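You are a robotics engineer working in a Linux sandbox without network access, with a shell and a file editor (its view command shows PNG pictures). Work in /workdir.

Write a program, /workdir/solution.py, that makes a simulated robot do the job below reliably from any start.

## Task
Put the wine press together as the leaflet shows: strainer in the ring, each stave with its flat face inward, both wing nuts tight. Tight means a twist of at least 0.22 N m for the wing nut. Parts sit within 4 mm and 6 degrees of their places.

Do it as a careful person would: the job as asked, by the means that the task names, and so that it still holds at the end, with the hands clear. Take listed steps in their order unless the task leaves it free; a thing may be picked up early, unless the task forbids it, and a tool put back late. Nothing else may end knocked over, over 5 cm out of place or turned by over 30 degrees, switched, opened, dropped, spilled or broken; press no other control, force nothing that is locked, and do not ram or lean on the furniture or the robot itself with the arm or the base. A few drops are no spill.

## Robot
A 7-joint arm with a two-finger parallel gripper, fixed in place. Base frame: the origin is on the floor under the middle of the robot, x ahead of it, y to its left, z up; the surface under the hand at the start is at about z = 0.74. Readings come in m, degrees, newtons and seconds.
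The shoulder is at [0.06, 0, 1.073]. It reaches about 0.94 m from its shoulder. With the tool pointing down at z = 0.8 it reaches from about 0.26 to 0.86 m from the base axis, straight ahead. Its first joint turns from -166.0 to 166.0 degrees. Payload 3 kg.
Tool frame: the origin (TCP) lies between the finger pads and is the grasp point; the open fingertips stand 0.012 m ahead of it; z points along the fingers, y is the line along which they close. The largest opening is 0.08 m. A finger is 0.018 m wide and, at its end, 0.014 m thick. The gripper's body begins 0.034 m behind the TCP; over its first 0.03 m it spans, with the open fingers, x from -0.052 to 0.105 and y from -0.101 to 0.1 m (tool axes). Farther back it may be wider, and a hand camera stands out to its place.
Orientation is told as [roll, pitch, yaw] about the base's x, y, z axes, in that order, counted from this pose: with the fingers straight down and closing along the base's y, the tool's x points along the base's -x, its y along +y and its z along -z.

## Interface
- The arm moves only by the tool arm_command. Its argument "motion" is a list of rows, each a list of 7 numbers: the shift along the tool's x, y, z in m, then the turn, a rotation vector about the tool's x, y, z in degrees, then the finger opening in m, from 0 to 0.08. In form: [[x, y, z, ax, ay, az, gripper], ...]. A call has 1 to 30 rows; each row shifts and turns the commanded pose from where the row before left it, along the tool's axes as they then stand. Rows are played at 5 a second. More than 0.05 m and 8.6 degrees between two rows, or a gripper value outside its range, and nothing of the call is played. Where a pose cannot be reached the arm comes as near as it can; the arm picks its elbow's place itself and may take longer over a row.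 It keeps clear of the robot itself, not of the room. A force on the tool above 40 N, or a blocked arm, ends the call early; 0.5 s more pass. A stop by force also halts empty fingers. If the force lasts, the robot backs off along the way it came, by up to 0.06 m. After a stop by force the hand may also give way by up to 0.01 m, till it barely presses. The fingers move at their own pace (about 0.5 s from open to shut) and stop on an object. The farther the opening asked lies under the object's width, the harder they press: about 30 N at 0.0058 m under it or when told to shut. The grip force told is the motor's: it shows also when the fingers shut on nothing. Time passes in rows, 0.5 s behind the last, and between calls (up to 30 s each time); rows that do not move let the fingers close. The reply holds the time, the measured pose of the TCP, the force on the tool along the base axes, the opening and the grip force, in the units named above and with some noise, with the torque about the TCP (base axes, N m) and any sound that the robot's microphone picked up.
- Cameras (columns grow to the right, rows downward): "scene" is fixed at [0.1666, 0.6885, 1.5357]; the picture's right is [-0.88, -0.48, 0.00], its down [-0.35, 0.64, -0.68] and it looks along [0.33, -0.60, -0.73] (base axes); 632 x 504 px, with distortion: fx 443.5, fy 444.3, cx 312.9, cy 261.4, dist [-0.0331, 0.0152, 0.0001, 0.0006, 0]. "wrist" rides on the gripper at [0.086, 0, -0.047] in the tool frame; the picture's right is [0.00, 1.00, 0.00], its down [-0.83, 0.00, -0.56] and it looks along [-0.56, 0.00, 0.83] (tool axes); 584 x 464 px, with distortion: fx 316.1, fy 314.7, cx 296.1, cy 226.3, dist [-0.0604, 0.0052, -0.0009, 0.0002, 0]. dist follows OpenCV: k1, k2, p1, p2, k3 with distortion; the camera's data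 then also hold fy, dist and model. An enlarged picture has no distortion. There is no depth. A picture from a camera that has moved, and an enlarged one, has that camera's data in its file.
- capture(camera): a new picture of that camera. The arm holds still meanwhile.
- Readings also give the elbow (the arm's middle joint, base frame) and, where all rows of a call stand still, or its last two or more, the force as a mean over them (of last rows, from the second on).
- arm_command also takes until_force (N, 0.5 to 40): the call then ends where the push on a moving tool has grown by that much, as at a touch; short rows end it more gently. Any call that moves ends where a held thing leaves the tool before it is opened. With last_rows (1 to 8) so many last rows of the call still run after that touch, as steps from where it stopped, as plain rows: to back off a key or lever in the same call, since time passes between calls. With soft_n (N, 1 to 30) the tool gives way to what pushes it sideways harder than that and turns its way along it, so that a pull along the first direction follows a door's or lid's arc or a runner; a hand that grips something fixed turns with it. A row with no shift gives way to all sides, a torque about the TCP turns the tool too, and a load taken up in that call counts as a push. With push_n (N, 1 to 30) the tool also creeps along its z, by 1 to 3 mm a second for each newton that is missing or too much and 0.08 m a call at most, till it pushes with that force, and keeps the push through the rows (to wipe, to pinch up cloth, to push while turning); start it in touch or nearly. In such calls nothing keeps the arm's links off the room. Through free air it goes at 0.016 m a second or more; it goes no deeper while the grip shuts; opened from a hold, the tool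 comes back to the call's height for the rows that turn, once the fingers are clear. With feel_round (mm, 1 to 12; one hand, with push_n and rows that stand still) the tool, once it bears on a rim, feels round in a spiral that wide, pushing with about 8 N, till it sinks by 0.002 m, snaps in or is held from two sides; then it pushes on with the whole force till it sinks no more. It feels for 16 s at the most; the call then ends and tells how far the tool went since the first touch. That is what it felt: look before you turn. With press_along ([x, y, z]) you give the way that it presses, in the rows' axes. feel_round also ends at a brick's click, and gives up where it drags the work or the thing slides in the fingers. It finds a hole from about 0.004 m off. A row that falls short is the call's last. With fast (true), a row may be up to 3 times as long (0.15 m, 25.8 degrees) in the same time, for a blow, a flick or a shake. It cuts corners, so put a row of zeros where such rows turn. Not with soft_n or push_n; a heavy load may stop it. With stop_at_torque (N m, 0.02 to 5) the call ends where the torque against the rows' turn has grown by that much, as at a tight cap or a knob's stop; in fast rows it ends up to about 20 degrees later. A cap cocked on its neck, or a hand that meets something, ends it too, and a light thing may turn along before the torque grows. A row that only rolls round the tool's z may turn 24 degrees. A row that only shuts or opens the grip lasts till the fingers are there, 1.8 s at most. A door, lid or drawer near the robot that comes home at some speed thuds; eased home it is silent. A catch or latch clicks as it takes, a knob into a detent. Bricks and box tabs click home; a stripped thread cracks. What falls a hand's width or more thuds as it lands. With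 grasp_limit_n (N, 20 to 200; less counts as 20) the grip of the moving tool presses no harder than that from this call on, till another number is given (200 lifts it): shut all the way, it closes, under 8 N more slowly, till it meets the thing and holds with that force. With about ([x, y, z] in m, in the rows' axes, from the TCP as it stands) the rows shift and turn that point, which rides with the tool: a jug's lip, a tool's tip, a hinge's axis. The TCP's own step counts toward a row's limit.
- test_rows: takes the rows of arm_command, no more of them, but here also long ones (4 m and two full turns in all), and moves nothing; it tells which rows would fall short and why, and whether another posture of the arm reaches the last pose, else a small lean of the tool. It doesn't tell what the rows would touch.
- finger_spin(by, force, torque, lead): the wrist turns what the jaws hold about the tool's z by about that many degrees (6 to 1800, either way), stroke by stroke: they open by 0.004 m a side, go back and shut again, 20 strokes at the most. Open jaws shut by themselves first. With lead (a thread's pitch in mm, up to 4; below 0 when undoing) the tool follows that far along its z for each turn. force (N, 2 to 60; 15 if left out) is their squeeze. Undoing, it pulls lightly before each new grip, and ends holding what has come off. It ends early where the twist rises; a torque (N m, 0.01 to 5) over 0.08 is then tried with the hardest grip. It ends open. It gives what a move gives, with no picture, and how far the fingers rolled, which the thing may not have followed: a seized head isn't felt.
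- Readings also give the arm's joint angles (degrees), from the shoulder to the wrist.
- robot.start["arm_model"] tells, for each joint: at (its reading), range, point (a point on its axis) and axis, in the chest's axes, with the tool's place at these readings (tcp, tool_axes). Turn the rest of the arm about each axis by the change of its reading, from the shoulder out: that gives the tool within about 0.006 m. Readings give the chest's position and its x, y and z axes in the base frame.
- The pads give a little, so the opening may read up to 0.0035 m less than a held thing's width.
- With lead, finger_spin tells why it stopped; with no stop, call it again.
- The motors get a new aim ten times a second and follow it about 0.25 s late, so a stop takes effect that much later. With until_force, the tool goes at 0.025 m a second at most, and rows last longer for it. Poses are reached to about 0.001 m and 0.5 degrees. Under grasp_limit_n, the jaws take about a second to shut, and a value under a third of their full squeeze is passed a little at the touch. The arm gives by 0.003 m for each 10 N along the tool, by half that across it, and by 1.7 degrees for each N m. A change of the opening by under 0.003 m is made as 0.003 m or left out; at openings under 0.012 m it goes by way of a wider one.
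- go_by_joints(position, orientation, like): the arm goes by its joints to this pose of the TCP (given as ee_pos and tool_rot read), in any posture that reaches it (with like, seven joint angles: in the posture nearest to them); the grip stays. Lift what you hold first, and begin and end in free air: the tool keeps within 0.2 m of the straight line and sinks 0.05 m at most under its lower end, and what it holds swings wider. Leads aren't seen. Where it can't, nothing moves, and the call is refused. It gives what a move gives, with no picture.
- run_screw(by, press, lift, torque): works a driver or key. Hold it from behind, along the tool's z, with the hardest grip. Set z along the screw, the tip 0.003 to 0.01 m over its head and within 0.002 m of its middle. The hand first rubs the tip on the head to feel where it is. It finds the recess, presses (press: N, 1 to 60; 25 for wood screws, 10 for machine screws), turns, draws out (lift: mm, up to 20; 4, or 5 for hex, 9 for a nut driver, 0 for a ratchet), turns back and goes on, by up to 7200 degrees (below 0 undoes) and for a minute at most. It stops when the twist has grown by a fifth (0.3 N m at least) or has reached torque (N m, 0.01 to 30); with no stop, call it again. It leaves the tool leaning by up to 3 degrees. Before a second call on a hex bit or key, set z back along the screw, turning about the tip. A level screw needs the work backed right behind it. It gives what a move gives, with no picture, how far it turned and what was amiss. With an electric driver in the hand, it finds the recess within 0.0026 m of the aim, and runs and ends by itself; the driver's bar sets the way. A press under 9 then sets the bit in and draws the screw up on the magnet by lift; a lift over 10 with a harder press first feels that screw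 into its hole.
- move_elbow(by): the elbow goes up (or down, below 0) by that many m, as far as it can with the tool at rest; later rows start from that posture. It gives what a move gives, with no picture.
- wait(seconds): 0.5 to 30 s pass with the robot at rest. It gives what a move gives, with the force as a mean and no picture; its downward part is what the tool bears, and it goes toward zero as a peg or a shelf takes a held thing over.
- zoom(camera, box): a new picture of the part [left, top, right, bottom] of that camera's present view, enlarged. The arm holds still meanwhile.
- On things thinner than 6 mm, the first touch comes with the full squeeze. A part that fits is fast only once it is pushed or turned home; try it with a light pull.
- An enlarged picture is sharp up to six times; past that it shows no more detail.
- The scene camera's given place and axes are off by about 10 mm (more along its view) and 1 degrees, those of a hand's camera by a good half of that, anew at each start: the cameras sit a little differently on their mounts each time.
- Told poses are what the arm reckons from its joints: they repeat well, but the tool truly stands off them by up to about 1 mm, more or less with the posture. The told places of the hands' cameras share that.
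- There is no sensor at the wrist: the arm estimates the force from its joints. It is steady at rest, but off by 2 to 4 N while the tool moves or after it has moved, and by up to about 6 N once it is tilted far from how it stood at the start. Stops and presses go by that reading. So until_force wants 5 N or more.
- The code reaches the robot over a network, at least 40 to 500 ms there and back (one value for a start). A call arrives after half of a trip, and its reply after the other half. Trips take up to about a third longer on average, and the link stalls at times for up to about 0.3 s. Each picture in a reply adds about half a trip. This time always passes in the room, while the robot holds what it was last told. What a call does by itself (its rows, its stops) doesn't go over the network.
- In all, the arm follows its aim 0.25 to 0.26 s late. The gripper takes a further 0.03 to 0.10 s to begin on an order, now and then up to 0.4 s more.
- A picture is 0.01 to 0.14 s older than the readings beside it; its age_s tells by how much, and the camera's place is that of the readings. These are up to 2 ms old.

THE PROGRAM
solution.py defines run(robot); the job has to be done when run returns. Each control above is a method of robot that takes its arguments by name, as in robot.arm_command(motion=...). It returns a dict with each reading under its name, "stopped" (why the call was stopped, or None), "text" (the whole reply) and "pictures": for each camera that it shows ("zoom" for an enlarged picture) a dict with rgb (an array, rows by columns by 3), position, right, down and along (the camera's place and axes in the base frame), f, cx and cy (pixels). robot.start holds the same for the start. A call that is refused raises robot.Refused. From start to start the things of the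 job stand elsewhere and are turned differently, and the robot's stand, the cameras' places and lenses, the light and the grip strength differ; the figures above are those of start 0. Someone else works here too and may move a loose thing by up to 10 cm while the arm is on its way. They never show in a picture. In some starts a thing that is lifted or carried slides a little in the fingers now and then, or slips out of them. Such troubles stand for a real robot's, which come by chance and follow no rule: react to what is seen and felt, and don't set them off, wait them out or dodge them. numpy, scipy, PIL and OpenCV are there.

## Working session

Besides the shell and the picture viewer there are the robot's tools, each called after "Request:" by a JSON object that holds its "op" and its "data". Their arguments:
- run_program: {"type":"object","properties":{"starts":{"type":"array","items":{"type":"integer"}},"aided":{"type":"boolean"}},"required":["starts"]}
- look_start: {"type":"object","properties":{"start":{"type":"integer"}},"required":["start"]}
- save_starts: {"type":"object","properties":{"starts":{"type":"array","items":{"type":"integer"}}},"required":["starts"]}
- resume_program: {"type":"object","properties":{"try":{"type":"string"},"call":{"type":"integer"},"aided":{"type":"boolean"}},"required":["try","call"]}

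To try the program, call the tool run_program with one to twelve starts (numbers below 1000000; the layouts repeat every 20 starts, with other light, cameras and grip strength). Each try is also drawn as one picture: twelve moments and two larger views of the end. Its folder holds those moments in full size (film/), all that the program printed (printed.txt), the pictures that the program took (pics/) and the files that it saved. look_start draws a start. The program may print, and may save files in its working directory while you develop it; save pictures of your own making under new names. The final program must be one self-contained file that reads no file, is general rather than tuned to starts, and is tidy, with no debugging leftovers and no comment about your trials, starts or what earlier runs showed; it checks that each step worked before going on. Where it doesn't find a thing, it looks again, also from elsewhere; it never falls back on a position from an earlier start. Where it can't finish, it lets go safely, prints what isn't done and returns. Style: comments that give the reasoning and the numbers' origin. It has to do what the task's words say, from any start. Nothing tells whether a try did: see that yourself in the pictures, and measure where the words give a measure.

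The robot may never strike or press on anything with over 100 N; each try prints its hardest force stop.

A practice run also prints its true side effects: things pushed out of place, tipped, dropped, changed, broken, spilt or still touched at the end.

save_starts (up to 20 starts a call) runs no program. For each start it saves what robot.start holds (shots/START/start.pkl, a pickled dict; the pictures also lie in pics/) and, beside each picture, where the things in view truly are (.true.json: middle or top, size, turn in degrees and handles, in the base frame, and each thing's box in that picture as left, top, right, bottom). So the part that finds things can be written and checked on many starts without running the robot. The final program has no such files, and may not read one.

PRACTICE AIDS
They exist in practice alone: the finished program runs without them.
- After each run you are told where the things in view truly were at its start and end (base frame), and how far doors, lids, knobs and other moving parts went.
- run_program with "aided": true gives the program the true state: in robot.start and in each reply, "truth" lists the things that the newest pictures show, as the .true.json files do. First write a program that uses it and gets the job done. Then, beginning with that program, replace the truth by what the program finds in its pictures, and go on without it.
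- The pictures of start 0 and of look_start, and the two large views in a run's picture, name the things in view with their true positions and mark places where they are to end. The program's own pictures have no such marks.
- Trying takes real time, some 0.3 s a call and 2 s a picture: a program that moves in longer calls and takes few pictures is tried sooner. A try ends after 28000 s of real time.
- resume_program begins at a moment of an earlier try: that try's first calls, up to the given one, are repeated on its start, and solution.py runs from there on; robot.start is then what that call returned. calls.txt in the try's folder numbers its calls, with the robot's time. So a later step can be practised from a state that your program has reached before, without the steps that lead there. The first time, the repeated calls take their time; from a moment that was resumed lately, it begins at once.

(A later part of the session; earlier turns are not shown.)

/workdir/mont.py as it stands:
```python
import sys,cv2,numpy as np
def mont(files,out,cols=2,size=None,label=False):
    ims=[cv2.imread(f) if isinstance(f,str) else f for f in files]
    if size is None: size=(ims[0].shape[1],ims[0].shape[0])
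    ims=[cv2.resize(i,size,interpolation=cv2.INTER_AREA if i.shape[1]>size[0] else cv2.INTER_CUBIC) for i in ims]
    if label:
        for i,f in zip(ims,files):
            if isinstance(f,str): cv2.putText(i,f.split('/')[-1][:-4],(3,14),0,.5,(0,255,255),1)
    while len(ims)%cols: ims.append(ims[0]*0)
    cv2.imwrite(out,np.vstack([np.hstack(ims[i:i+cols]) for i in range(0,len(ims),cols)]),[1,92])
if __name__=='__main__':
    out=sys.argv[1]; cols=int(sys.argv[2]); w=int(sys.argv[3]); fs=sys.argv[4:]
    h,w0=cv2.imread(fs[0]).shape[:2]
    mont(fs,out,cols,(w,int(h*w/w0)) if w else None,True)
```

View /workdir/runs/027_start6/film.png

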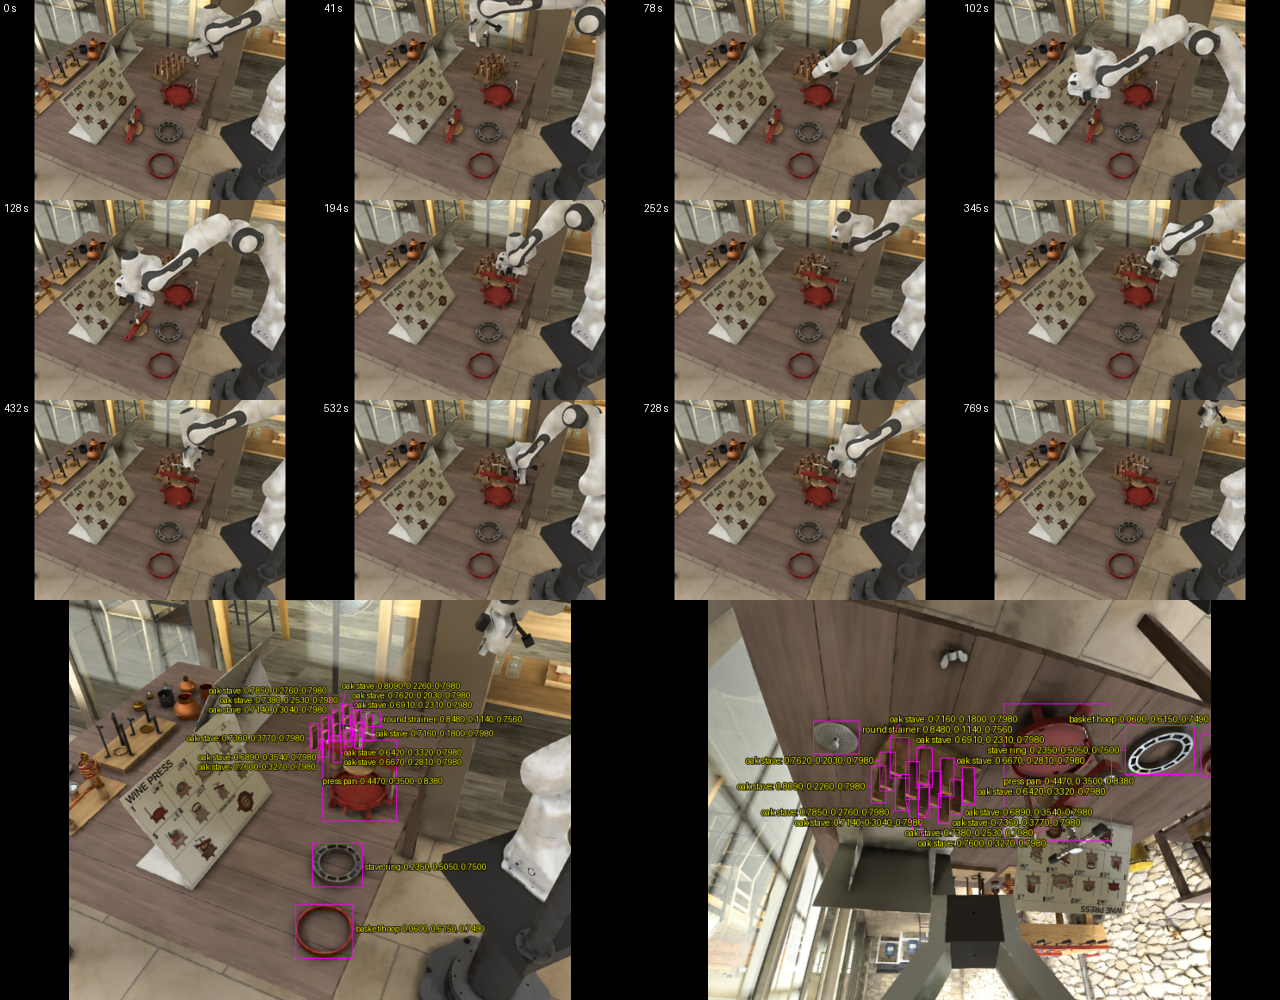

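```bash
cd /workdir && grep -v "  fit " runs/027_start6/log.txt | awk '$1>533' | grep -v "^ *[0-9.]* find\|identify\|review\|recover\|!! set_down\|!! take" | cut -c1-180 | head -52; grep "  fit " runs/027_start6/log.txt | awk '($1>364 && $1<452) || ($1>510 && $1<532)' | cut -c1-140 | awk '$6>0.4 || $7>0.4'
```

```text
 533.1   grip 0.058 0.1 | p [0.5629 0.0985 0.7583] pol [ 49. -18.  16.] F [0.8, 0.5, 0.2] T [-0.26, 0.08, 0.01] w 0.0576 
 535.5 ===== wing nut 1 2
 535.5   choose 0.2s cost 0 open 0.058 [[0.46, 27.27, -15.58, 30.22]]
 540.7   choose 2.8s cost 0 open 0.058 [[0.42, 59.41, 26.74, -12.23], [0.42, -61.9, -26.46, -14.13]]
 556.3   feel False left [ 0.3 -0.2  0.3] | p [0.3868 0.2689 0.9495] pol [ 66.  28. -10.] F [-0.9, -0.3, 0.0] T [0.04, -0.18, 0.12] w 0.0576 
 559.1   grip 0.0 31.2 | p [0.3866 0.2689 0.9498] pol [66. 28. -9.] F [-2.2, 0.3, 0.0] T [0.01, 0.18, 0.31] w 0.0452 
 560.5   STOP 4 {} | p [0.3872 0.2688 0.9738] pol [66. 28. -9.] F [0.1, -0.9, -1.2] T [0.13, 0.22, 0.1] w 0.0 stopped in row 4: the held thing left the tool; th
 563.2 ===== wing nut 1 3
 563.2   choose 0.2s cost 0 open 0.000 [[0.43, 84.03, -33.82, 3.54]]
 571.4   UNTWIST [-0.3 -0.2 -0.3][ 0.2  0.1 -0.1] [50.8, -22.3, -4.4, 138.7, -2.1, 63.4, -82.3] | p [0.3572 0.3052 1.0933] pol [84. -0. -0.] F [0.2, -0.3, -1.0] T [-0.07, 0.03, 0.0
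 575.6   choose 2.0s cost 0 open 0.058 [[0.42, 58.57, 18.02, -7.42], [0.42, -31.67, -10.5, -17.02]]
 590.1   feel False left [-0.  -0.6 -0.2] | p [0.3837 0.2726 0.9492] pol [64. 19. -6.] F [-0.7, -0.1, -0.3] T [0.06, 0.1, 0.06] w 0.058 
 592.9   grip 0.0 31.1 | p [0.3833 0.2723 0.9493] pol [63. 19. -6.] F [-1.9, 1.0, -0.3] T [0.17, 0.32, 0.22] w 0.0452 
 594.2   STOP 3 {} | p [0.3838 0.2722 0.9728] pol [63. 19. -6.] F [0.8, 0.1, -1.6] T [0.0, 0.34, 0.12] w 0.0 stopped in row 3: the held thing left the tool; th
 596.6 ===== wing nut 1 4
 596.6   choose 0.2s cost 0 open 0.000 [[0.46, 27.26, -15.57, 30.22]]
 600.6   choose 2.6s cost 0 open 0.058 [[0.42, 57.39, 25.66, -15.93], [0.42, -61.9, -26.46, -14.13]]
 616.1   feel False left [0.1 0.1 0.1] | p [0.3829 0.27   0.9493] pol [ 61.  27. -14.] F [-0.4, 0.1, -0.7] T [0.1, 0.16, 0.15] w 0.0576 
 618.8   grip 0.0 30.6 | p [0.3825 0.2699 0.9494] pol [ 61.  26. -14.] F [1.0, 0.0, -1.2] T [0.01, 0.29, 0.2] w 0.0452 
 620.4   STOP 4 {} | p [0.3827 0.2703 0.9734] pol [ 61.  26. -14.] F [-1.4, 0.0, -0.8] T [-0.05, 0.03, -0.03] w 0.0 stopped in row 4: the held thing left the tool; th
 623.1 ===== wing nut 1 5
 623.1   choose 0.2s cost 0 open 0.000 [[0.45, 55.07, -27.87, 19.47]]
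 628.4   choose 1.8s cost 0 open 0.058 [[0.42, 56.19, 16.49, -9.58], [0.42, -31.67, -10.5, -17.02]]
 642.6   feel False left [-0.1 -0.4 -0. ] | p [0.381  0.2706 0.9504] pol [59. 17. -9.] F [0.6, 0.6, -1.2] T [-0.1, 0.14, 0.11] w 0.058 
 645.3   grip 0.0 30.6 | p [0.3805 0.2703 0.9503] pol [59. 17. -9.] F [-1.4, 2.1, -1.4] T [0.02, -0.12, 0.05] w 0.0452 
 646.5   STOP 3 {} | p [0.3814 0.2697 0.9742] pol [59. 17. -8.] F [-0.1, 0.5, -1.4] T [0.16, 0.03, 0.05] w 0.0 stopped in row 3: the held thing left the tool; th
 648.9 ===== wing nut 1 6
 648.9   choose 0.2s cost 0 open 0.000 [[0.4, 114.48, -30.94, -14.09]]
 653.5   choose 2.6s cost 0 open 0.058 [[0.42, 55.88, 23.59, -15.66], [0.42, -61.9, -26.46, -14.13]]
 670.3   feel False left [-0.3  0.3  0.3] | p [0.3808 0.2632 0.9518] pol [ 47.  21. -19.] F [-0.6, -0.2, -1.3] T [0.21, -0.1, 0.1] w 0.058 
 673.0   grip 0.0 31.6 | p [0.3789 0.2631 0.9512] pol [ 47.  21. -19.] F [-7.3, -1.5, 0.3] T [0.22, -0.35, -0.06] w 0.0449 
 674.2   STOP 4 {} | p [0.3807 0.2635 0.9741] pol [ 47.  21. -19.] F [-1.3, 0.3, -2.2] T [0.11, 0.05, 0.07] w 0.0 stopped in row 4: the held thing left the tool; th
 676.6 ===== wing nut 1 7
 676.6   choose 0.2s cost 0 open 0.000 [[0.46, 0.01, -0.01, 34.0]]
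 682.1   choose 1.6s cost 0 open 0.058 [[0.42, 57.81, 17.31, -10.05], [0.42, -31.67, -10.5, -17.02]]
 698.2   feel False left [-0.4  0.1 -0.1] | p [0.3811 0.2702 0.95  ] pol [61. 18. -9.] F [-0.6, 0.9, 0.2] T [-0.11, -0.13, 0.06] w 0.0576 
 700.9   grip 0.0 30.8 | p [0.3801 0.2698 0.9496] pol [61. 18. -9.] F [-3.0, 0.8, -0.5] T [0.11, -0.44, -0.02] w 0.0452 
 702.4   STOP 4 {} | p [0.3806 0.2697 0.9736] pol [61. 18. -9.] F [0.3, 0.1, -0.7] T [0.0, 0.19, 0.07] w 0.0 stopped in row 4: the held thing left the tool; th
 704.8 ===== wing nut 1 8
 704.8   choose 0.2s cost 0 open 0.000 [[0.44, 55.04, -27.86, 19.48]]
 708.9   choose 2.5s cost 6 open 0.058 [[0.42, 57.44, 7.86, -5.44], [0.42, -31.62, -5.24, -8.52]]
 723.3   feel False left [-0.   0.3 -0.2] | p [0.3798 0.2696 0.9536] pol [58.  8. -5.] F [-0.4, 0.4, -0.3] T [-0.04, 0.02, -0.04] w 0.0576 
 725.9   grip 0.0 30.4 | p [0.3794 0.2695 0.9536] pol [58.  8. -6.] F [2.9, 1.3, -0.1] T [-0.12, 0.33, -0.03] w 0.0452 
 727.2   STOP 3 {} | p [0.3799 0.2694 0.9775] pol [58.  8. -6.] F [-0.7, 1.0, -1.3] T [-0.18, -0.14, 0.06] w 0.0 stopped in row 3: the held thing left the tool; th
 729.8 ===== wing nut 1 9
 729.8   choose 0.2s cost 0 open 0.000 [[0.44, 55.03, -27.86, 19.49]]
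 733.6   choose 2.6s cost 6 open 0.058 [[0.42, 57.13, 16.77, -10.81], [0.42, -31.73, -10.52, -17.01]]
 748.3   feel False left [-0.   0.1 -0.3] | p [0.3793 0.2681 0.9534] pol [ 58.  17. -11.] F [0.2, 0.7, -0.8] T [0.06, 0.11, 0.18] w 0.0583 
 751.0   grip 0.0 31.2 | p [0.3789 0.268  0.9528] pol [ 58.  17. -11.] F [1.6, 0.4, -0.4] T [0.08, 0.11, 0.07] w 0.0451 
 752.4   STOP 4 {} | p [0.379  0.2683 0.9766] pol [ 58.  17. -11.] F [-1.2, -0.2, -2.5] T [0.05, -0.16, -0.14] w 0.0 stopped in row 4: the held thing left the tool; th
 752.4   choose 0.4s cost 0 open 0.051 [[0.63, 62.22, 17.6, -9.4]]
 757.8 !! bring the wing nut has slipped out of the fingers
 365.1   fit 118_crossbar pic 56  0.79 [-0.3 -0.6 -0.6][-0.   0.   0.1] [[0.4595 0.3467 0.8792] yaw 43.6 lean 0.1]
 365.1   fit 119_wingnut pic 57  0.78 [ 0.1 -1.4 -1.1][0.  0.  1.8] [[0.3848 0.2742 0.933 ] yaw -34.9 lean 0.0]
 365.1   fit 120_wingnut pic 57  0.51 [ 0.1 -1.1 -2.2][0.  0.  3.1] [[0.3849 0.2745 0.9319] yaw -63.5 lean 0.0]
 365.1   fit 121_wingnut pic 57  0.43 [ 0.1 -1.1 -2.2][0.  0.  0.1] [[0.3849 0.2745 0.9319] yaw -6.6 lean 0.0]
 365.1   fit 122_wingnut pic 57  0.39 [ 0.1 -1.1 -2.1][0.  0.  2.9] [[0.3849 0.2745 0.932 ] yaw 26.2 lean 0.0]
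 365.1   fit 123_wingnut pic 57  0.51 [ 0.1 -1.1 -2.2][ 0.  0. 32.] [[0.3849 0.2745 0.932 ] yaw -64.6 lean 0.0]
 365.1   fit 124_wingnut pic 57  0.44 [ 0.1 -1.1 -2.1][0.  0.  9.6] [[0.3849 0.2745 0.932 ] yaw 62.9 lean 0.0]
 405.4   fit 125_crossbar pic 58  0.84 [-0.1 -0.2  0.4][-0.   0.   0.1] [[0.4594 0.3465 0.8796] yaw 43.7 lean 0.1]
 405.4   fit 126_wingnut pic 59  0.78 [-0.2 -1.8 -4.2][ 0.  0. -7.] [[0.3846 0.2738 0.9288] yaw -41.9 lean 0.0]
 405.4   fit 127_wingnut pic 59  0.8 [-0.5 -2.  -3.3][ 0.   0.  22.9] [[0.3843 0.2736 0.9298] yaw -42.0 lean 0.0]
 405.4   fit 128_wingnut pic 59  0.48 [-0.5 -1.9 -3.3][  0.    0.  -15.2] [[0.3843 0.2737 0.9298] yaw -20.1 lean 0.0]
 405.4   fit 129_wingnut pic 59  0.46 [ 0.1 -1.6 -5.5][ 0.   0.  -0.2] [[0.3849 0.274  0.9276] yaw 24.9 lean 0.0]
 405.4   fit 130_wingnut pic 59  0.52 [ 0.1 -1.6 -5.6][ 0.   0.  -4.8] [[0.3849 0.2741 0.9274] yaw -99.7 lean 0.0]
 405.4   fit 131_wingnut pic 59  0.52 [ 0.2 -1.6 -5.7][ 0.   0.  22.1] [[0.385  0.274  0.9274] yaw 77.2 lean 0.0]
 433.1   fit 132_crossbar pic 60  0.8 [-0.4 -0.4  0.2][-0.   0.   0.5] [[0.459  0.3461 0.8798] yaw 44.2 lean 0.1]
 433.1   fit 133_wingnut pic 61  0.8 [-0.  -3.1 -2.1][ 0.   0.  -7.9] [[0.3847 0.2726 0.9276] yaw 10.2 lean 0.0]
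 433.1   fit 134_wingnut pic 61  0.76 [ 0.3 -2.7 -4. ][ 0.   0.  21.8] [[0.385  0.2729 0.9258] yaw 9.8 lean 0.0]
 433.1   fit 135_wingnut pic 61  0.48 [ 0.3 -2.6 -3.8][  0.    0.  -14.6] [[0.3851 0.273  0.926 ] yaw 33.4 lean 0.0]
 433.1   fit 136_wingnut pic 61  0.53 [ 0.3 -2.6 -4.1][ 0.   0.  -9.4] [[0.3851 0.273  0.9257] yaw 68.7 lean 0.0]
 433.1   fit 137_wingnut pic 61  0.46 [-0.  -2.8 -3.5][0. 0. 1.] [[0.3848 0.2729 0.9263] yaw -41.0 lean 0.0]
 433.1   fit 138_wingnut pic 61  0.44 [ 0.3 -2.7 -4. ][ 0.   0.  -9.6] [[0.385  0.2729 0.9257] yaw 98.5 lean 0.0]
 451.3   fit 139_crossbar pic 62  0.79 [-0.2 -0.6 -0.4][-0.   0.   0.7] [[0.4588 0.3455 0.8794] yaw 44.9 lean 0.1]
 451.3   fit 140_wingnut pic 63  0.36 [ 2.  -1.5 -1. ][  0.   0. -10.] [[0.3868 0.2741 0.9266] yaw 0.2 lean 0.0]
 451.3   fit 141_wingnut pic 63  0.34 [ 1.7 -1.8 -0.4][ 0.   0.  20.3] [[0.3865 0.2738 0.9272] yaw 0.5 lean 0.0]
 451.3   fit 142_wingnut pic 63  0.28 [ 1.8 -1.8  0.1][ 0.   0.  -6.2] [[0.3866 0.2738 0.9277] yaw 33.9 lean 0.0]
 451.3   fit 143_wingnut pic 63  0.28 [ 1.9 -1.7  0. ][  0.    0.  -15.3] [[0.3867 0.2739 0.9277] yaw 54.9 lean 0.0]
 451.3   fit 144_wingnut pic 63  0.32 [-0.6  0.9  0.4][  0.    0.  -15.7] [[0.3841 0.2765 0.928 ] yaw -65.6 lean 0.0]
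 451.3   fit 145_wingnut pic 63  0.31 [ 1.6 -1.7  0.2][ 0.   0.  16.2] [[0.3864 0.2739 0.9278] yaw 116.4 lean 0.0]
 510.9   fit 162_wingnut pic 71  0.71 [-5.2  1.4  0.1][ 0.4 -0.2 -0.4] [[0.5507 0.0795 0.7494] yaw 149.9 lean 90.5]
 510.9   fit 163_wingnut pic 71  0.49 [ 1.2 -2.6 -0.3][-2.2  4.6 -7.8] [[0.5521 0.0805 0.754 ] yaw 150.9 lean 116.1]
 510.9   fit 164_wingnut pic 71  0.66 [-1.4  0.3  0.1][ 0.7 -3.  -3.1] [[0.5503 0.0796 0.75  ] yaw 149.2 lean 90.6]
 510.9   fit 165_wingnut pic 71  0.21 [-9.8  2.1  0. ][ 0.   0.  -3.6] [[0.5552 0.0881 0.7402] yaw -175.5 lean 0.0]
 510.9   fit 166_wingnut pic 71  0.19 [-2.3  3.8  0. ][ 0.   0.  17.5] [[0.544  0.0999 0.7402] yaw -56.0 lean 0.0]
 510.9   fit 167_wingnut pic 71  0.19 [-1.7 -1.6  0.2][ 1.2  3.  -3. ] [[0.5779 0.0869 0.7546] yaw -15.7 lean 119.3]
 510.9   fit 168_wingnut pic 71  0.21 [0.5 9.5 0.1][ 1.  -5.7 -5.7] [[0.5433 0.1178 0.7545] yaw -40.0 lean 118.6]
 510.9   fit 169_wingnut pic 71  0.24 [ 3.9 -0.  -0. ][-0.  -8.9 -0.6] [[0.5443 0.1097 0.7498] yaw -28.7 lean 89.9]
 510.9   fit 170_wingnut pic 71  0.21 [ 3.4  1.6 -0.1][-0.2 -0.1 -0.4] [[0.5883 0.0891 0.7498] yaw -28.9 lean 89.8]
 517.7   fit 171_wingnut pic 73  0.69 [ 0.2 -0.2 -0. ][-0.2  0.1  0.1] [[0.5509 0.0793 0.7494] yaw 150.0 lean 90.3]
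 524.0   fit 172_wingnut pic 74  0.68 [ 1.4  0.4 -1.4][-6.2  0.2  3.4] [[0.5523 0.0797 0.748 ] yaw 150.4 lean 84.1]
```

```bash
cd /workdir && r=runs/027_start6; python3 mont.py v/a.jpg 4 480 $r/118_*.jpg $r/119_*.jpg $r/132_*.jpg $r/133_*.jpg $r/139_*.jpg $r/140_*.jpg $r/171_*.jpg $r/172_*.jpg; grep -v "  fit " runs/027_start15/log.txt | awk '$1>90' | grep -v "^ *[0-9.]* find\|identify\|review\|recover\|!! set_down\|!! take\|feel False" | cut -c1-180 | head -150
```

```text
  97.1   UNTWIST [0.3 0.  0.1][0.2 0.2 0.1] [27.4, 2.8, -6.0, 120.7, 0.5, 56.8, 66.7] | p [0.5724 0.2008 1.0348] pol [-67.   0.   0.] F [-0.3, 0.1, 1.9] T [0.04, -0.07, 0.07] w 0.0
 100.8 count_staves  16s 
 100.8 ===== crossbar 0
 100.8   choose 1.0s cost 0 open 0.040 [[0.69, 59.52, 0.0, -0.0], [0.69, 4.99, 0.0, -0.0]]
 118.2   grip 0.0 24.6 | p [0.3276 0.6365 0.8586] pol [60. -0.  0.] F [1.5, 1.1, 3.6] T [0.0, 0.21, 0.05] w 0.02 
 119.7 take crossbar 15s 
 119.7   choose 0.3s cost 0 open 0.026 [[0.69, 5.38, -0.12, 0.19]]
 122.5   STOP 18 {} | p [0.4    0.5803 1.0698] pol [41. -0.  0.] F [1.0, 1.6, 1.4] T [-0.19, 0.06, -0.04] w 0.0 stopped in row 10: the held thing left the tool; t
 122.5   SOUND ['heard: thud']
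 122.5 !! bring the arm did not get to its aim (stopped in row 10: the held thing left the tool; the commanded pose is now the measured one)
 122.5 !! set_in the arm did not get to its aim (stopped in row 10: the held thing left the tool; the commanded pose is now the measured one)
 124.5 ===== crossbar 1
 124.5   choose 0.1s cost 0 open 0.000 [[0.67, 86.28, -33.93, 2.21]]
 128.0   choose 0.3s cost 8 open 0.000 [[0.6, -0.04, 0.01, 19.0]]
 132.7   choose 0.4s cost 0 open 0.000 [[0.64, 28.04, -15.98, 30.01]]
 136.1   choose 0.4s cost 0 open 0.040 [[0.61, 91.17, 0.0, 0.0], [0.69, 4.99, 0.0, -0.0]]
 150.3   grip 0.0 25.1 | p [0.3433 0.5389 0.8583] pol [91.  0. -0.] F [1.6, 0.2, 1.1] T [0.17, 0.23, 0.03] w 0.02 
 151.7 take crossbar 12s 
 151.7   choose 0.2s cost 0 open 0.026 [[0.69, 5.14, -0.09, -0.11]]
 157.6 bring  8s 
 167.2 set_in  19s 
 170.2   grip 0.027 0.1 | p [0.5832 0.4517 0.9984] pol [ 5.  0. -0.] F [0.7, 0.1, 3.5] T [-0.02, 0.08, 0.12] w 0.027 
 171.4 let_go  3s 
 173.4 inspect crossbar 2s (array([-0.0003,  0.0007,  0.0002]), np.float64(0.21842575228534566))
 173.4 ===== wing nut 1 0
 173.4   choose 0.2s cost 0 open 0.027 [[0.76, 117.19, -30.24, -15.54]]
 178.8 !! choose no pose of the hand is both in reach and clear
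 194.7 ===== wing nut 1 1
 194.7   choose 0.1s cost 0 open 0.027 [[0.64, 86.12, -33.92, 2.3]]
 197.8   choose 3.3s cost 14 open 0.058 [[0.64, 144.6, 9.45, 5.2], [0.51, 23.8, -20.98, 47.58]]
 214.2 ===== wing nut 1 2
 214.2   choose 0.1s cost 0 open 0.058 [[0.74, 148.35, -17.84, -28.94]]
 218.9 !! choose no pose of the hand is both in reach and clear
 234.9 ===== wing nut 1 3
 234.9   choose 0.1s cost 0 open 0.058 [[0.59, 180.03, 0.02, -34.0]]
 238.1   choose 0.3s cost 8 open 0.058 [[0.56, -0.05, 0.02, 19.0]]
 245.5   choose 1.3s cost 0 open 0.058 [[0.71, 86.51, -33.94, 2.07]]
 254.8   choose 3.4s cost 106 open 0.058 [[0.72, 115.29, -3.16, -0.85], [0.51, 114.47, -1.82, -0.83], [0.51, -66.0, 27.41, 12.2]]
 273.8   grip 0.0 25.1 | p [ 0.7745 -0.0365  0.7554] pol [115.  -2.  -1.] F [0.6, -0.7, 1.7] T [0.01, 0.13, 0.12] w 0.0452 
 275.0 take wing nut 16s 
 275.0   choose 0.6s cost 100 open 0.051 [[0.51, 114.5, -1.94, -0.77], [0.51, -66.0, 27.41, 12.2]]
 286.4   UNTWIST [ 0.1 -0.2  0.2][-0.  -0.2 -0.2] [63.3, -6.5, 2.1, 123.8, 0.4, 62.7, -115.0] | p [0.2723 0.4658 1.0868] pol [115.   0.   0.] F [1.5, -0.5, 2.1] T [0.09, 0.17, 0.04
 288.5 bring  15s 
 299.9 set_in  26s 
 301.9   grip 0.057 0.0 | p [0.2743 0.4664 0.754 ] pol [116.  -2.  -0.] F [1.5, 0.2, 0.9] T [-0.1, 0.35, 0.03] w 0.0573 
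 303.3 let_go  2s 
 303.3   choose 0.1s cost 0 open 0.057 [[0.51, 85.16, -33.88, 2.87]]
 308.6 set_down wing nut 47s 
 308.6   choose 7.4s cost 106 open 0.058 [[0.51, 115.83, -2.66, -0.94], [0.51, 114.47, -1.82, -0.83], [0.51, -66.0, 27.41, 12.2]]
 331.1   grip 0.0 24.2 | p [0.2732 0.4672 0.7549] pol [116.  -2.  -1.] F [1.3, -1.0, 1.3] T [0.04, 0.22, -0.04] w 0.0452 
 332.5 take wing nut 20s 
 332.5   choose 0.6s cost 100 open 0.051 [[0.51, 114.59, -1.68, -0.77], [0.51, -66.0, 27.41, 12.2]]
 336.0 bring  6s 
 346.3 set_in  16s 
 348.6   grip 0.057 0.0 | p [0.2733 0.466  0.7538] pol [115.  -2.  -1.] F [1.0, -0.5, 2.3] T [0.11, 0.18, 0.15] w 0.0573 
 350.0 let_go  2s 
 350.0   choose 0.4s cost 0 open 0.057 [[0.51, 85.15, -33.88, 2.88]]
 355.3 set_down wing nut 44s 
 355.3   choose 9.9s cost 115 open 0.058 [[0.51, 114.96, -2.52, -0.7], [0.51, 114.46, -1.82, -0.83], [0.51, -66.0, 27.41, 12.2]]
 378.7   grip 0.0 25.0 | p [0.2721 0.4658 0.7564] pol [115.  -2.  -1.] F [1.4, 0.6, 2.0] T [-0.1, 0.14, 0.09] w 0.0449 
 380.0   STOP 4 {} | p [0.272  0.4664 0.7805] pol [115.  -2.  -1.] F [1.1, -0.2, 0.2] T [0.03, 0.04, 0.1] w 0.0 stopped in row 4: the held thing left the tool; th
 382.4 ===== wing nut 1 4
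 382.4   choose 0.2s cost 0 open 0.000 [[0.55, 27.71, -15.81, 30.1]]
 388.0   choose 9.2s cost 106 open 0.058 [[0.52, 112.83, -2.68, -0.62], [0.51, 114.47, -1.82, -0.83], [0.51, -66.0, 27.41, 12.2]]
 412.5   grip 0.0 25.1 | p [0.2836 0.4651 0.7554] pol [112.  -2.  -1.] F [1.0, -0.5, 2.2] T [-0.02, 0.11, 0.0] w 0.0452 
 413.9 take wing nut 23s 
 413.9   choose 0.6s cost 100 open 0.051 [[0.51, 114.32, -1.52, -0.8], [0.51, -66.0, 27.41, 12.2]]
 417.6 bring  6s 
 429.0 set_in  16s 
 431.0   grip 0.057 0.1 | p [0.2733 0.4661 0.7543] pol [115.  -2.  -0.] F [2.6, 0.9, 2.5] T [-0.12, 0.36, 0.07] w 0.0573 
 432.4 let_go  2s 
 432.4   choose 0.1s cost 0 open 0.057 [[0.55, 27.71, -15.81, 30.1]]
 439.0 set_down wing nut 47s 
 439.0   choose 8.2s cost 106 open 0.058 [[0.51, 115.42, -2.62, -1.24], [0.51, 114.47, -1.82, -0.83], [0.51, -66.0, 27.41, 12.2]]
 463.5   grip 0.0 24.7 | p [0.2735 0.4663 0.7545] pol [115.  -2.  -1.] F [1.6, -0.1, 2.4] T [-0.03, 0.28, 0.06] w 0.0452 
 464.9 take wing nut 22s 
 464.9   choose 0.5s cost 100 open 0.051 [[0.51, 114.22, -1.93, -0.65], [0.51, -66.0, 27.41, 12.2]]
 468.4 bring  5s 
 479.9 set_in  15s 
 481.7   grip 0.057 0.0 | p [0.2728 0.4661 0.7539] pol [115.  -3.  -0.] F [1.2, -0.5, 1.9] T [0.09, 0.11, 0.09] w 0.0571 
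 483.1 let_go  2s 
 483.1   choose 0.1s cost 0 open 0.057 [[0.55, 27.71, -15.81, 30.1]]
 490.0 set_down wing nut 45s 
 490.0   choose 8.5s cost 106 open 0.058 [[0.51, 115.56, -2.55, -1.17], [0.51, 114.47, -1.82, -0.83], [0.51, -66.0, 27.41, 12.2]]
 514.5   grip 0.0 25.0 | p [0.2731 0.4667 0.7547] pol [115.  -2.  -1.] F [0.7, -0.8, 2.6] T [0.01, 0.13, 0.0] w 0.0452 
 515.9 take wing nut 23s 
 515.9   choose 0.6s cost 100 open 0.051 [[0.51, 114.65, -1.95, -0.67], [0.51, -66.0, 27.41, 12.2]]
 519.4 bring  5s 
 529.9 set_in  14s 
 531.9   grip 0.057 0.0 | p [0.2733 0.4662 0.7536] pol [115.  -3.  -1.] F [1.8, -0.4, 1.6] T [-0.01, 0.15, -0.03] w 0.0573 
 533.3 let_go  2s 
 533.3   choose 0.1s cost 0 open 0.057 [[0.55, 27.71, -15.81, 30.1]]
 539.9 set_down wing nut 43s 
 539.9   choose 8.3s cost 106 open 0.058 [[0.51, 115.21, -2.85, -0.87], [0.51, 114.47, -1.82, -0.83], [0.51, -66.0, 27.41, 12.2]]
 564.3   grip 0.0 24.7 | p [0.2737 0.4662 0.7549] pol [115.  -2.  -1.] F [1.2, -0.2, 1.6] T [0.03, 0.14, 0.1] w 0.0452 
 565.6 take wing nut 22s 
 565.6   choose 0.5s cost 100 open 0.051 [[0.51, 114.65, -1.62, -0.75], [0.51, -66.0, 27.41, 12.2]]
 567.4   STOP 8 {} | p [0.2735 0.4664 0.9425] pol [115.  -2.  -1.] F [1.6, 0.5, 0.6] T [-0.13, 0.15, -0.09] w 0.0 stopped in row 4: the held thing left the tool; th
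 567.4   SOUND ['heard: thud']
 567.4 !! bring the arm did not get to its aim (stopped in row 4: the held thing left the tool; the commanded pose is now the measured one)
 567.4 !! set_in the arm did not get to its aim (stopped in row 4: the held thing left the tool; the commanded pose is now the measured one)
 569.8 ===== wing nut 1 5
 569.8   choose 0.1s cost 0 open 0.000 [[0.53, 55.96, -28.17, 19.03]]
 573.7   choose 2.6s cost 15 open 0.058 [[0.5, 123.31, 0.0, 0.0], [0.79, 134.36, 0.0, 0.0]]
 593.0   grip 0.0 25.6 | p [0.2532 0.4654 0.7692] pol [124.   0.  -0.] F [0.9, 0.2, 2.9] T [0.07, 0.14, 0.09] w 0.0449 
 594.4 take wing nut 15s 
 594.4   choose 0.4s cost 0 open 0.051 [[0.79, 149.58, 0.22, -0.02]]
 600.0 bring  8s 
 608.9   feel True left [ 0.1  0.7 -3. ] | p [0.6553 0.5254 0.9652] pol [199.   0.  -1.] F [0.7, -0.4, 2.3] T [-0.05, 0.12, 0.14] w 0.0449 stopped in row 2: the force on the tool c
 615.1   STOP 5 {'until_force': 5} | p [0.6548 0.5262 0.9652] pol [149.  -1.  -1.] F [1.4, -2.0, 1.8] T [0.14, 0.24, 0.12] w 0.0449 stopped in row 5: the force on the tool changed 
 616.9 thread_takes  9s True
 616.9 set_in  26s 
 618.7   grip 0.057 0.1 | p [0.6548 0.5269 0.965 ] pol [149.  -0.  -1.] F [1.7, -1.6, 1.0] T [0.17, 0.29, 0.13] w 0.057 
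 620.1 let_go  2s 
 620.1   choose 0.1s cost 0 open 0.080 [[0.79, 149.56, -7.6, -12.93]]
 622.6 see_nut wing nut 3s 0.0068364304573437645
 622.6   choose 3.7s cost 12 open 0.080 [[0.77, 6.17, -24.15, 0.39]]
 661.9 crank wing nut 38s (True, np.float64(100.87693606398153))
 661.9   choose 0.1s cost 0 open 0.080 [[0.79, 149.56, -7.6, -12.93]]
 669.0 see_nut wing nut 5s 0.0027783817656258786
 669.0   choose 4.0s cost 12 open 0.080 [[0.8, 6.22, -24.43, -6.35]]
 695.2   STOP 61 {'until_force': 9} | p [0.5975 0.5549 0.9338] pol [  6. -24.   0.] F [1.7, 0.5, 0.5] T [0.0, 0.25, 0.04] w 0.0799 stopped in row 7: the force on the tool changed b
 696.2 crank wing nut 25s (False, np.float64(-201.8637775804225))
 696.2   choose 0.1s cost 0 open 0.080 [[0.79, 149.56, -7.6, -12.93]]
 703.4 see_nut wing nut 5s 0.000689779498922391
 703.4   choose 0.7s cost 3 open 0.054 [[0.79, 51.89, -15.18, -5.07]]
 714.8   grip 0.054 0.1 | p [0.6543 0.5265 0.9463] pol [ 52. -15.  -5.] F [1.5, -0.4, 1.6] T [0.05, 0.28, -0.09] w 0.054 
 718.6   grip 0.0 18.1 | p [0.6548 0.5269 0.9459] pol [ 52. -15.  -5.] F [2.6, 2.2, 0.9] T [-0.2, 0.46, 0.33] w 0.0223 
 721.6   grip 0.054 0.0 | p [0.6547 0.5269 0.9469] pol [ 52. -15.  -5.] F [1.1, -0.5, 1.1] T [0.03, 0.3, 0.0] w 0.054 
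 724.4 tighten wing nut 15s 0.4
 724.4 ===== wing nut 2 0
 724.4   choose 0.1s cost 0 open 0.054 [[0.75, 117.17, -30.25, -15.52]]
 729.9 !! choose no pose of the hand is both in reach and clear
 745.9 ===== wing nut 2 1
 745.9   choose 0.1s cost 0 open 0.054 [[0.75, 117.17, -30.25, -15.52]]
 747.8 !! choose no pose of the hand is both in reach and clear
 763.7 ===== wing nut 2 2
 763.7   choose 0.1s cost 0 open 0.054 [[0.74, 148.35, -17.84, -28.94]]
 766.2 !! choose no pose of the hand is both in reach and clear
 781.3 ===== wing nut 2 3
 781.3   choose 0.1s cost 0 open 0.054 [[0.73, 180.03, 0.02, -34.0]]
 783.8 !! choose no pose of the hand is both in reach and clear
 798.6 ===== wing nut 2 4
 798.6   choose 0.1s cost 0 open 0.054 [[0.74, 148.35, -17.84, -28.94]]
 801.3 !! choose no pose of the hand is both in reach and clear
 816.1 ===== wing nut 2 5
 816.1   choose 0.1s cost 0 open 0.054 [[0.74, 148.35, -17.84, -28.94]]
 818.0 !! choose no pose of the hand is both in reach and clear
 832.4 ===== wing nut 2 6
 832.4   choose 0.1s cost 0 open 0.054 [[0.75, 117.17, -30.25, -15.52]]
```

View /workdir/v/a.jpg

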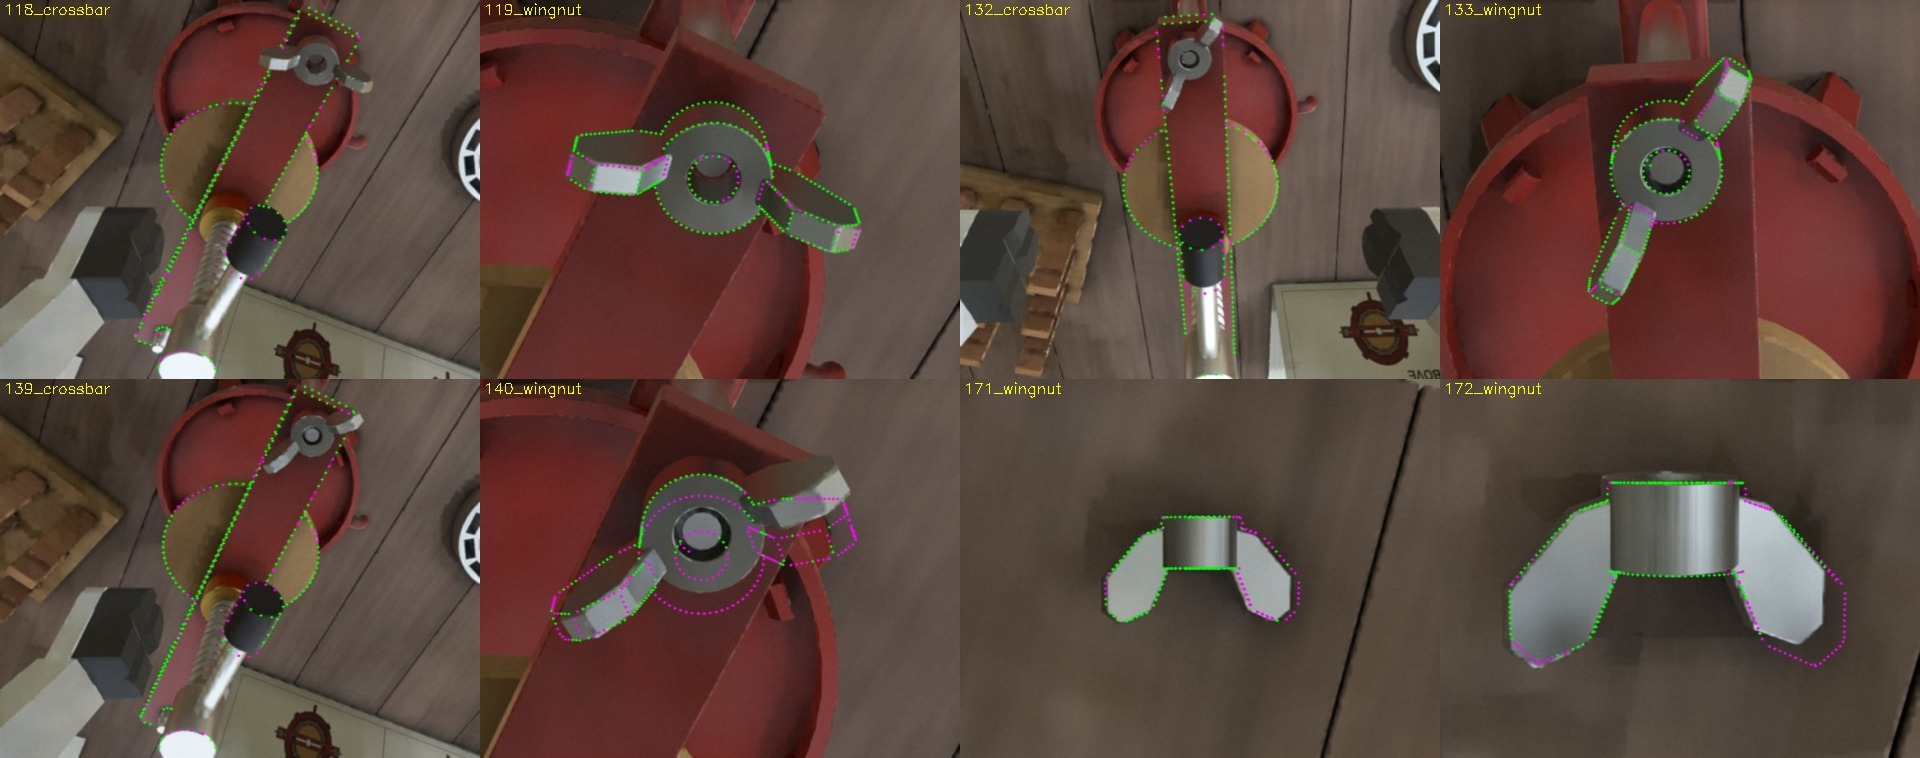

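```bash
cd /workdir && grep "  fit " runs/027_start15/log.txt | awk '($1>175 && $1<215)' | cut -c1-140 | awk '$6>0.45'; ls runs/027_start15/*.jpg | sed -n 43,75p | xargs -n1 basename | tr '\n' ' '; cat dev/layouts.py | head -30; ls shots | tr '\n' ' '
```

```text
 178.8   fit 057_wingnut pic 31  0.47 [-6.8 -0.3 -0.6][-3.1 -1.6 -1.1] [[0.8385 0.1134 0.7541] yaw -92.4 lean 114.9]
 178.8   fit 058_wingnut pic 31  0.5 [ 0.7  0.1 -0.2][-1.2  0.8  4.7] [[0.8384 0.1138 0.7545] yaw -92.9 lean 116.8]
 178.8   fit 059_wingnut pic 31  0.95 [0.7 0.  0.1][-0.1 -0.4  3.2] [[0.8398 0.1137 0.7502] yaw -91.8 lean 90.0]
 197.8   fit 068_wingnut pic 32  0.86 [-0.9 -0.8 -0. ][-0.1  4.2  4.7] [[ 0.6809 -0.0446  0.7501] yaw 49.0 lean 89.7]
 206.0   fit 075_rack pic 33  0.92 [ 1.4 -0.9 -0.4][0.  0.  0.2] [[0.7108 0.2333 0.7398] yaw 44.9 lean 0.0]
 206.0   fit 076_wingnut pic 34  0.86 [0.1 0.2 0.2][ 0.9 -0.1 -4.2] [[ 0.681  -0.0444  0.7503] yaw 48.9 lean 90.7]
042_crossbar.jpg 043_crossbar.jpg 044_crossbar.jpg 045_crossbar.jpg 046_crossbar.jpg 047_crossbar.jpg 048_crossbar.jpg 049_crossbar.jpg 050_crossbar.jpg 051_pan.jpg 052_crossbar.jpg 053_pan.jpg 054_crossbar.jpg 055_crossbar.jpg 056_crossbar.jpg 057_wingnut.jpg 058_wingnut.jpg 059_wingnut.jpg 060_wingnut.jpg 061_wingnut.jpg 062_wingnut.jpg 063_wingnut.jpg 064_wingnut.jpg 065_wingnut.jpg 066_wingnut.jpg 067_wingnut.jpg 068_wingnut.jpg 069_wingnut.jpg 070_wingnut.jpg 071_wingnut.jpg 072_wingnut.jpg 073_wingnut.jpg 074_wingnut.jpg from lib import *
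def truth(i):
    T={}
    for c in('scene','wrist'):
        for t in json.load(open(f'/workdir/shots/{i}/pics/000_{c}.true.json'))['things']:
            L=T.setdefault(t['name'],[])
            if not any(norm(np.array(t['centre'])-o['centre'])<.005 for o in L): L.append(t)
    return T
def panpose(i):
    t=truth(i)['press pan'][0]; return level([*t['centre'][:2],.74],t['yaw'])@shift(y=.0125)
if __name__=='__main__':
  for i in range(20):
    pan=panpose(i);o=[]
    for s in(1,-1):
        p=apply(pan,[s*.104,0,0])-[.06,0,0];o.append((norm(p[:2]).round(3),round(wrap(yaw_of(pan)+90*(1-s)-bearing(p)))))
    T=truth(i);R=lambda n:[round(float(max(norm(np.array(t['centre'][:2])-[.06,0]) for t in T[n])),2)] if n in T else None
    print(i,at(pan)[:2].round(3),sorted(o,reverse=True),'stave',R('oak stave'),'str',R('round strainer'),'hoop',R('basket hoop'),'bar',R('press crossbar'),'ring',R('stave ring'))
0 1 10 11 12 13 14 15 16 17 18 19 2 3 4 5 6 7 8 9 
```

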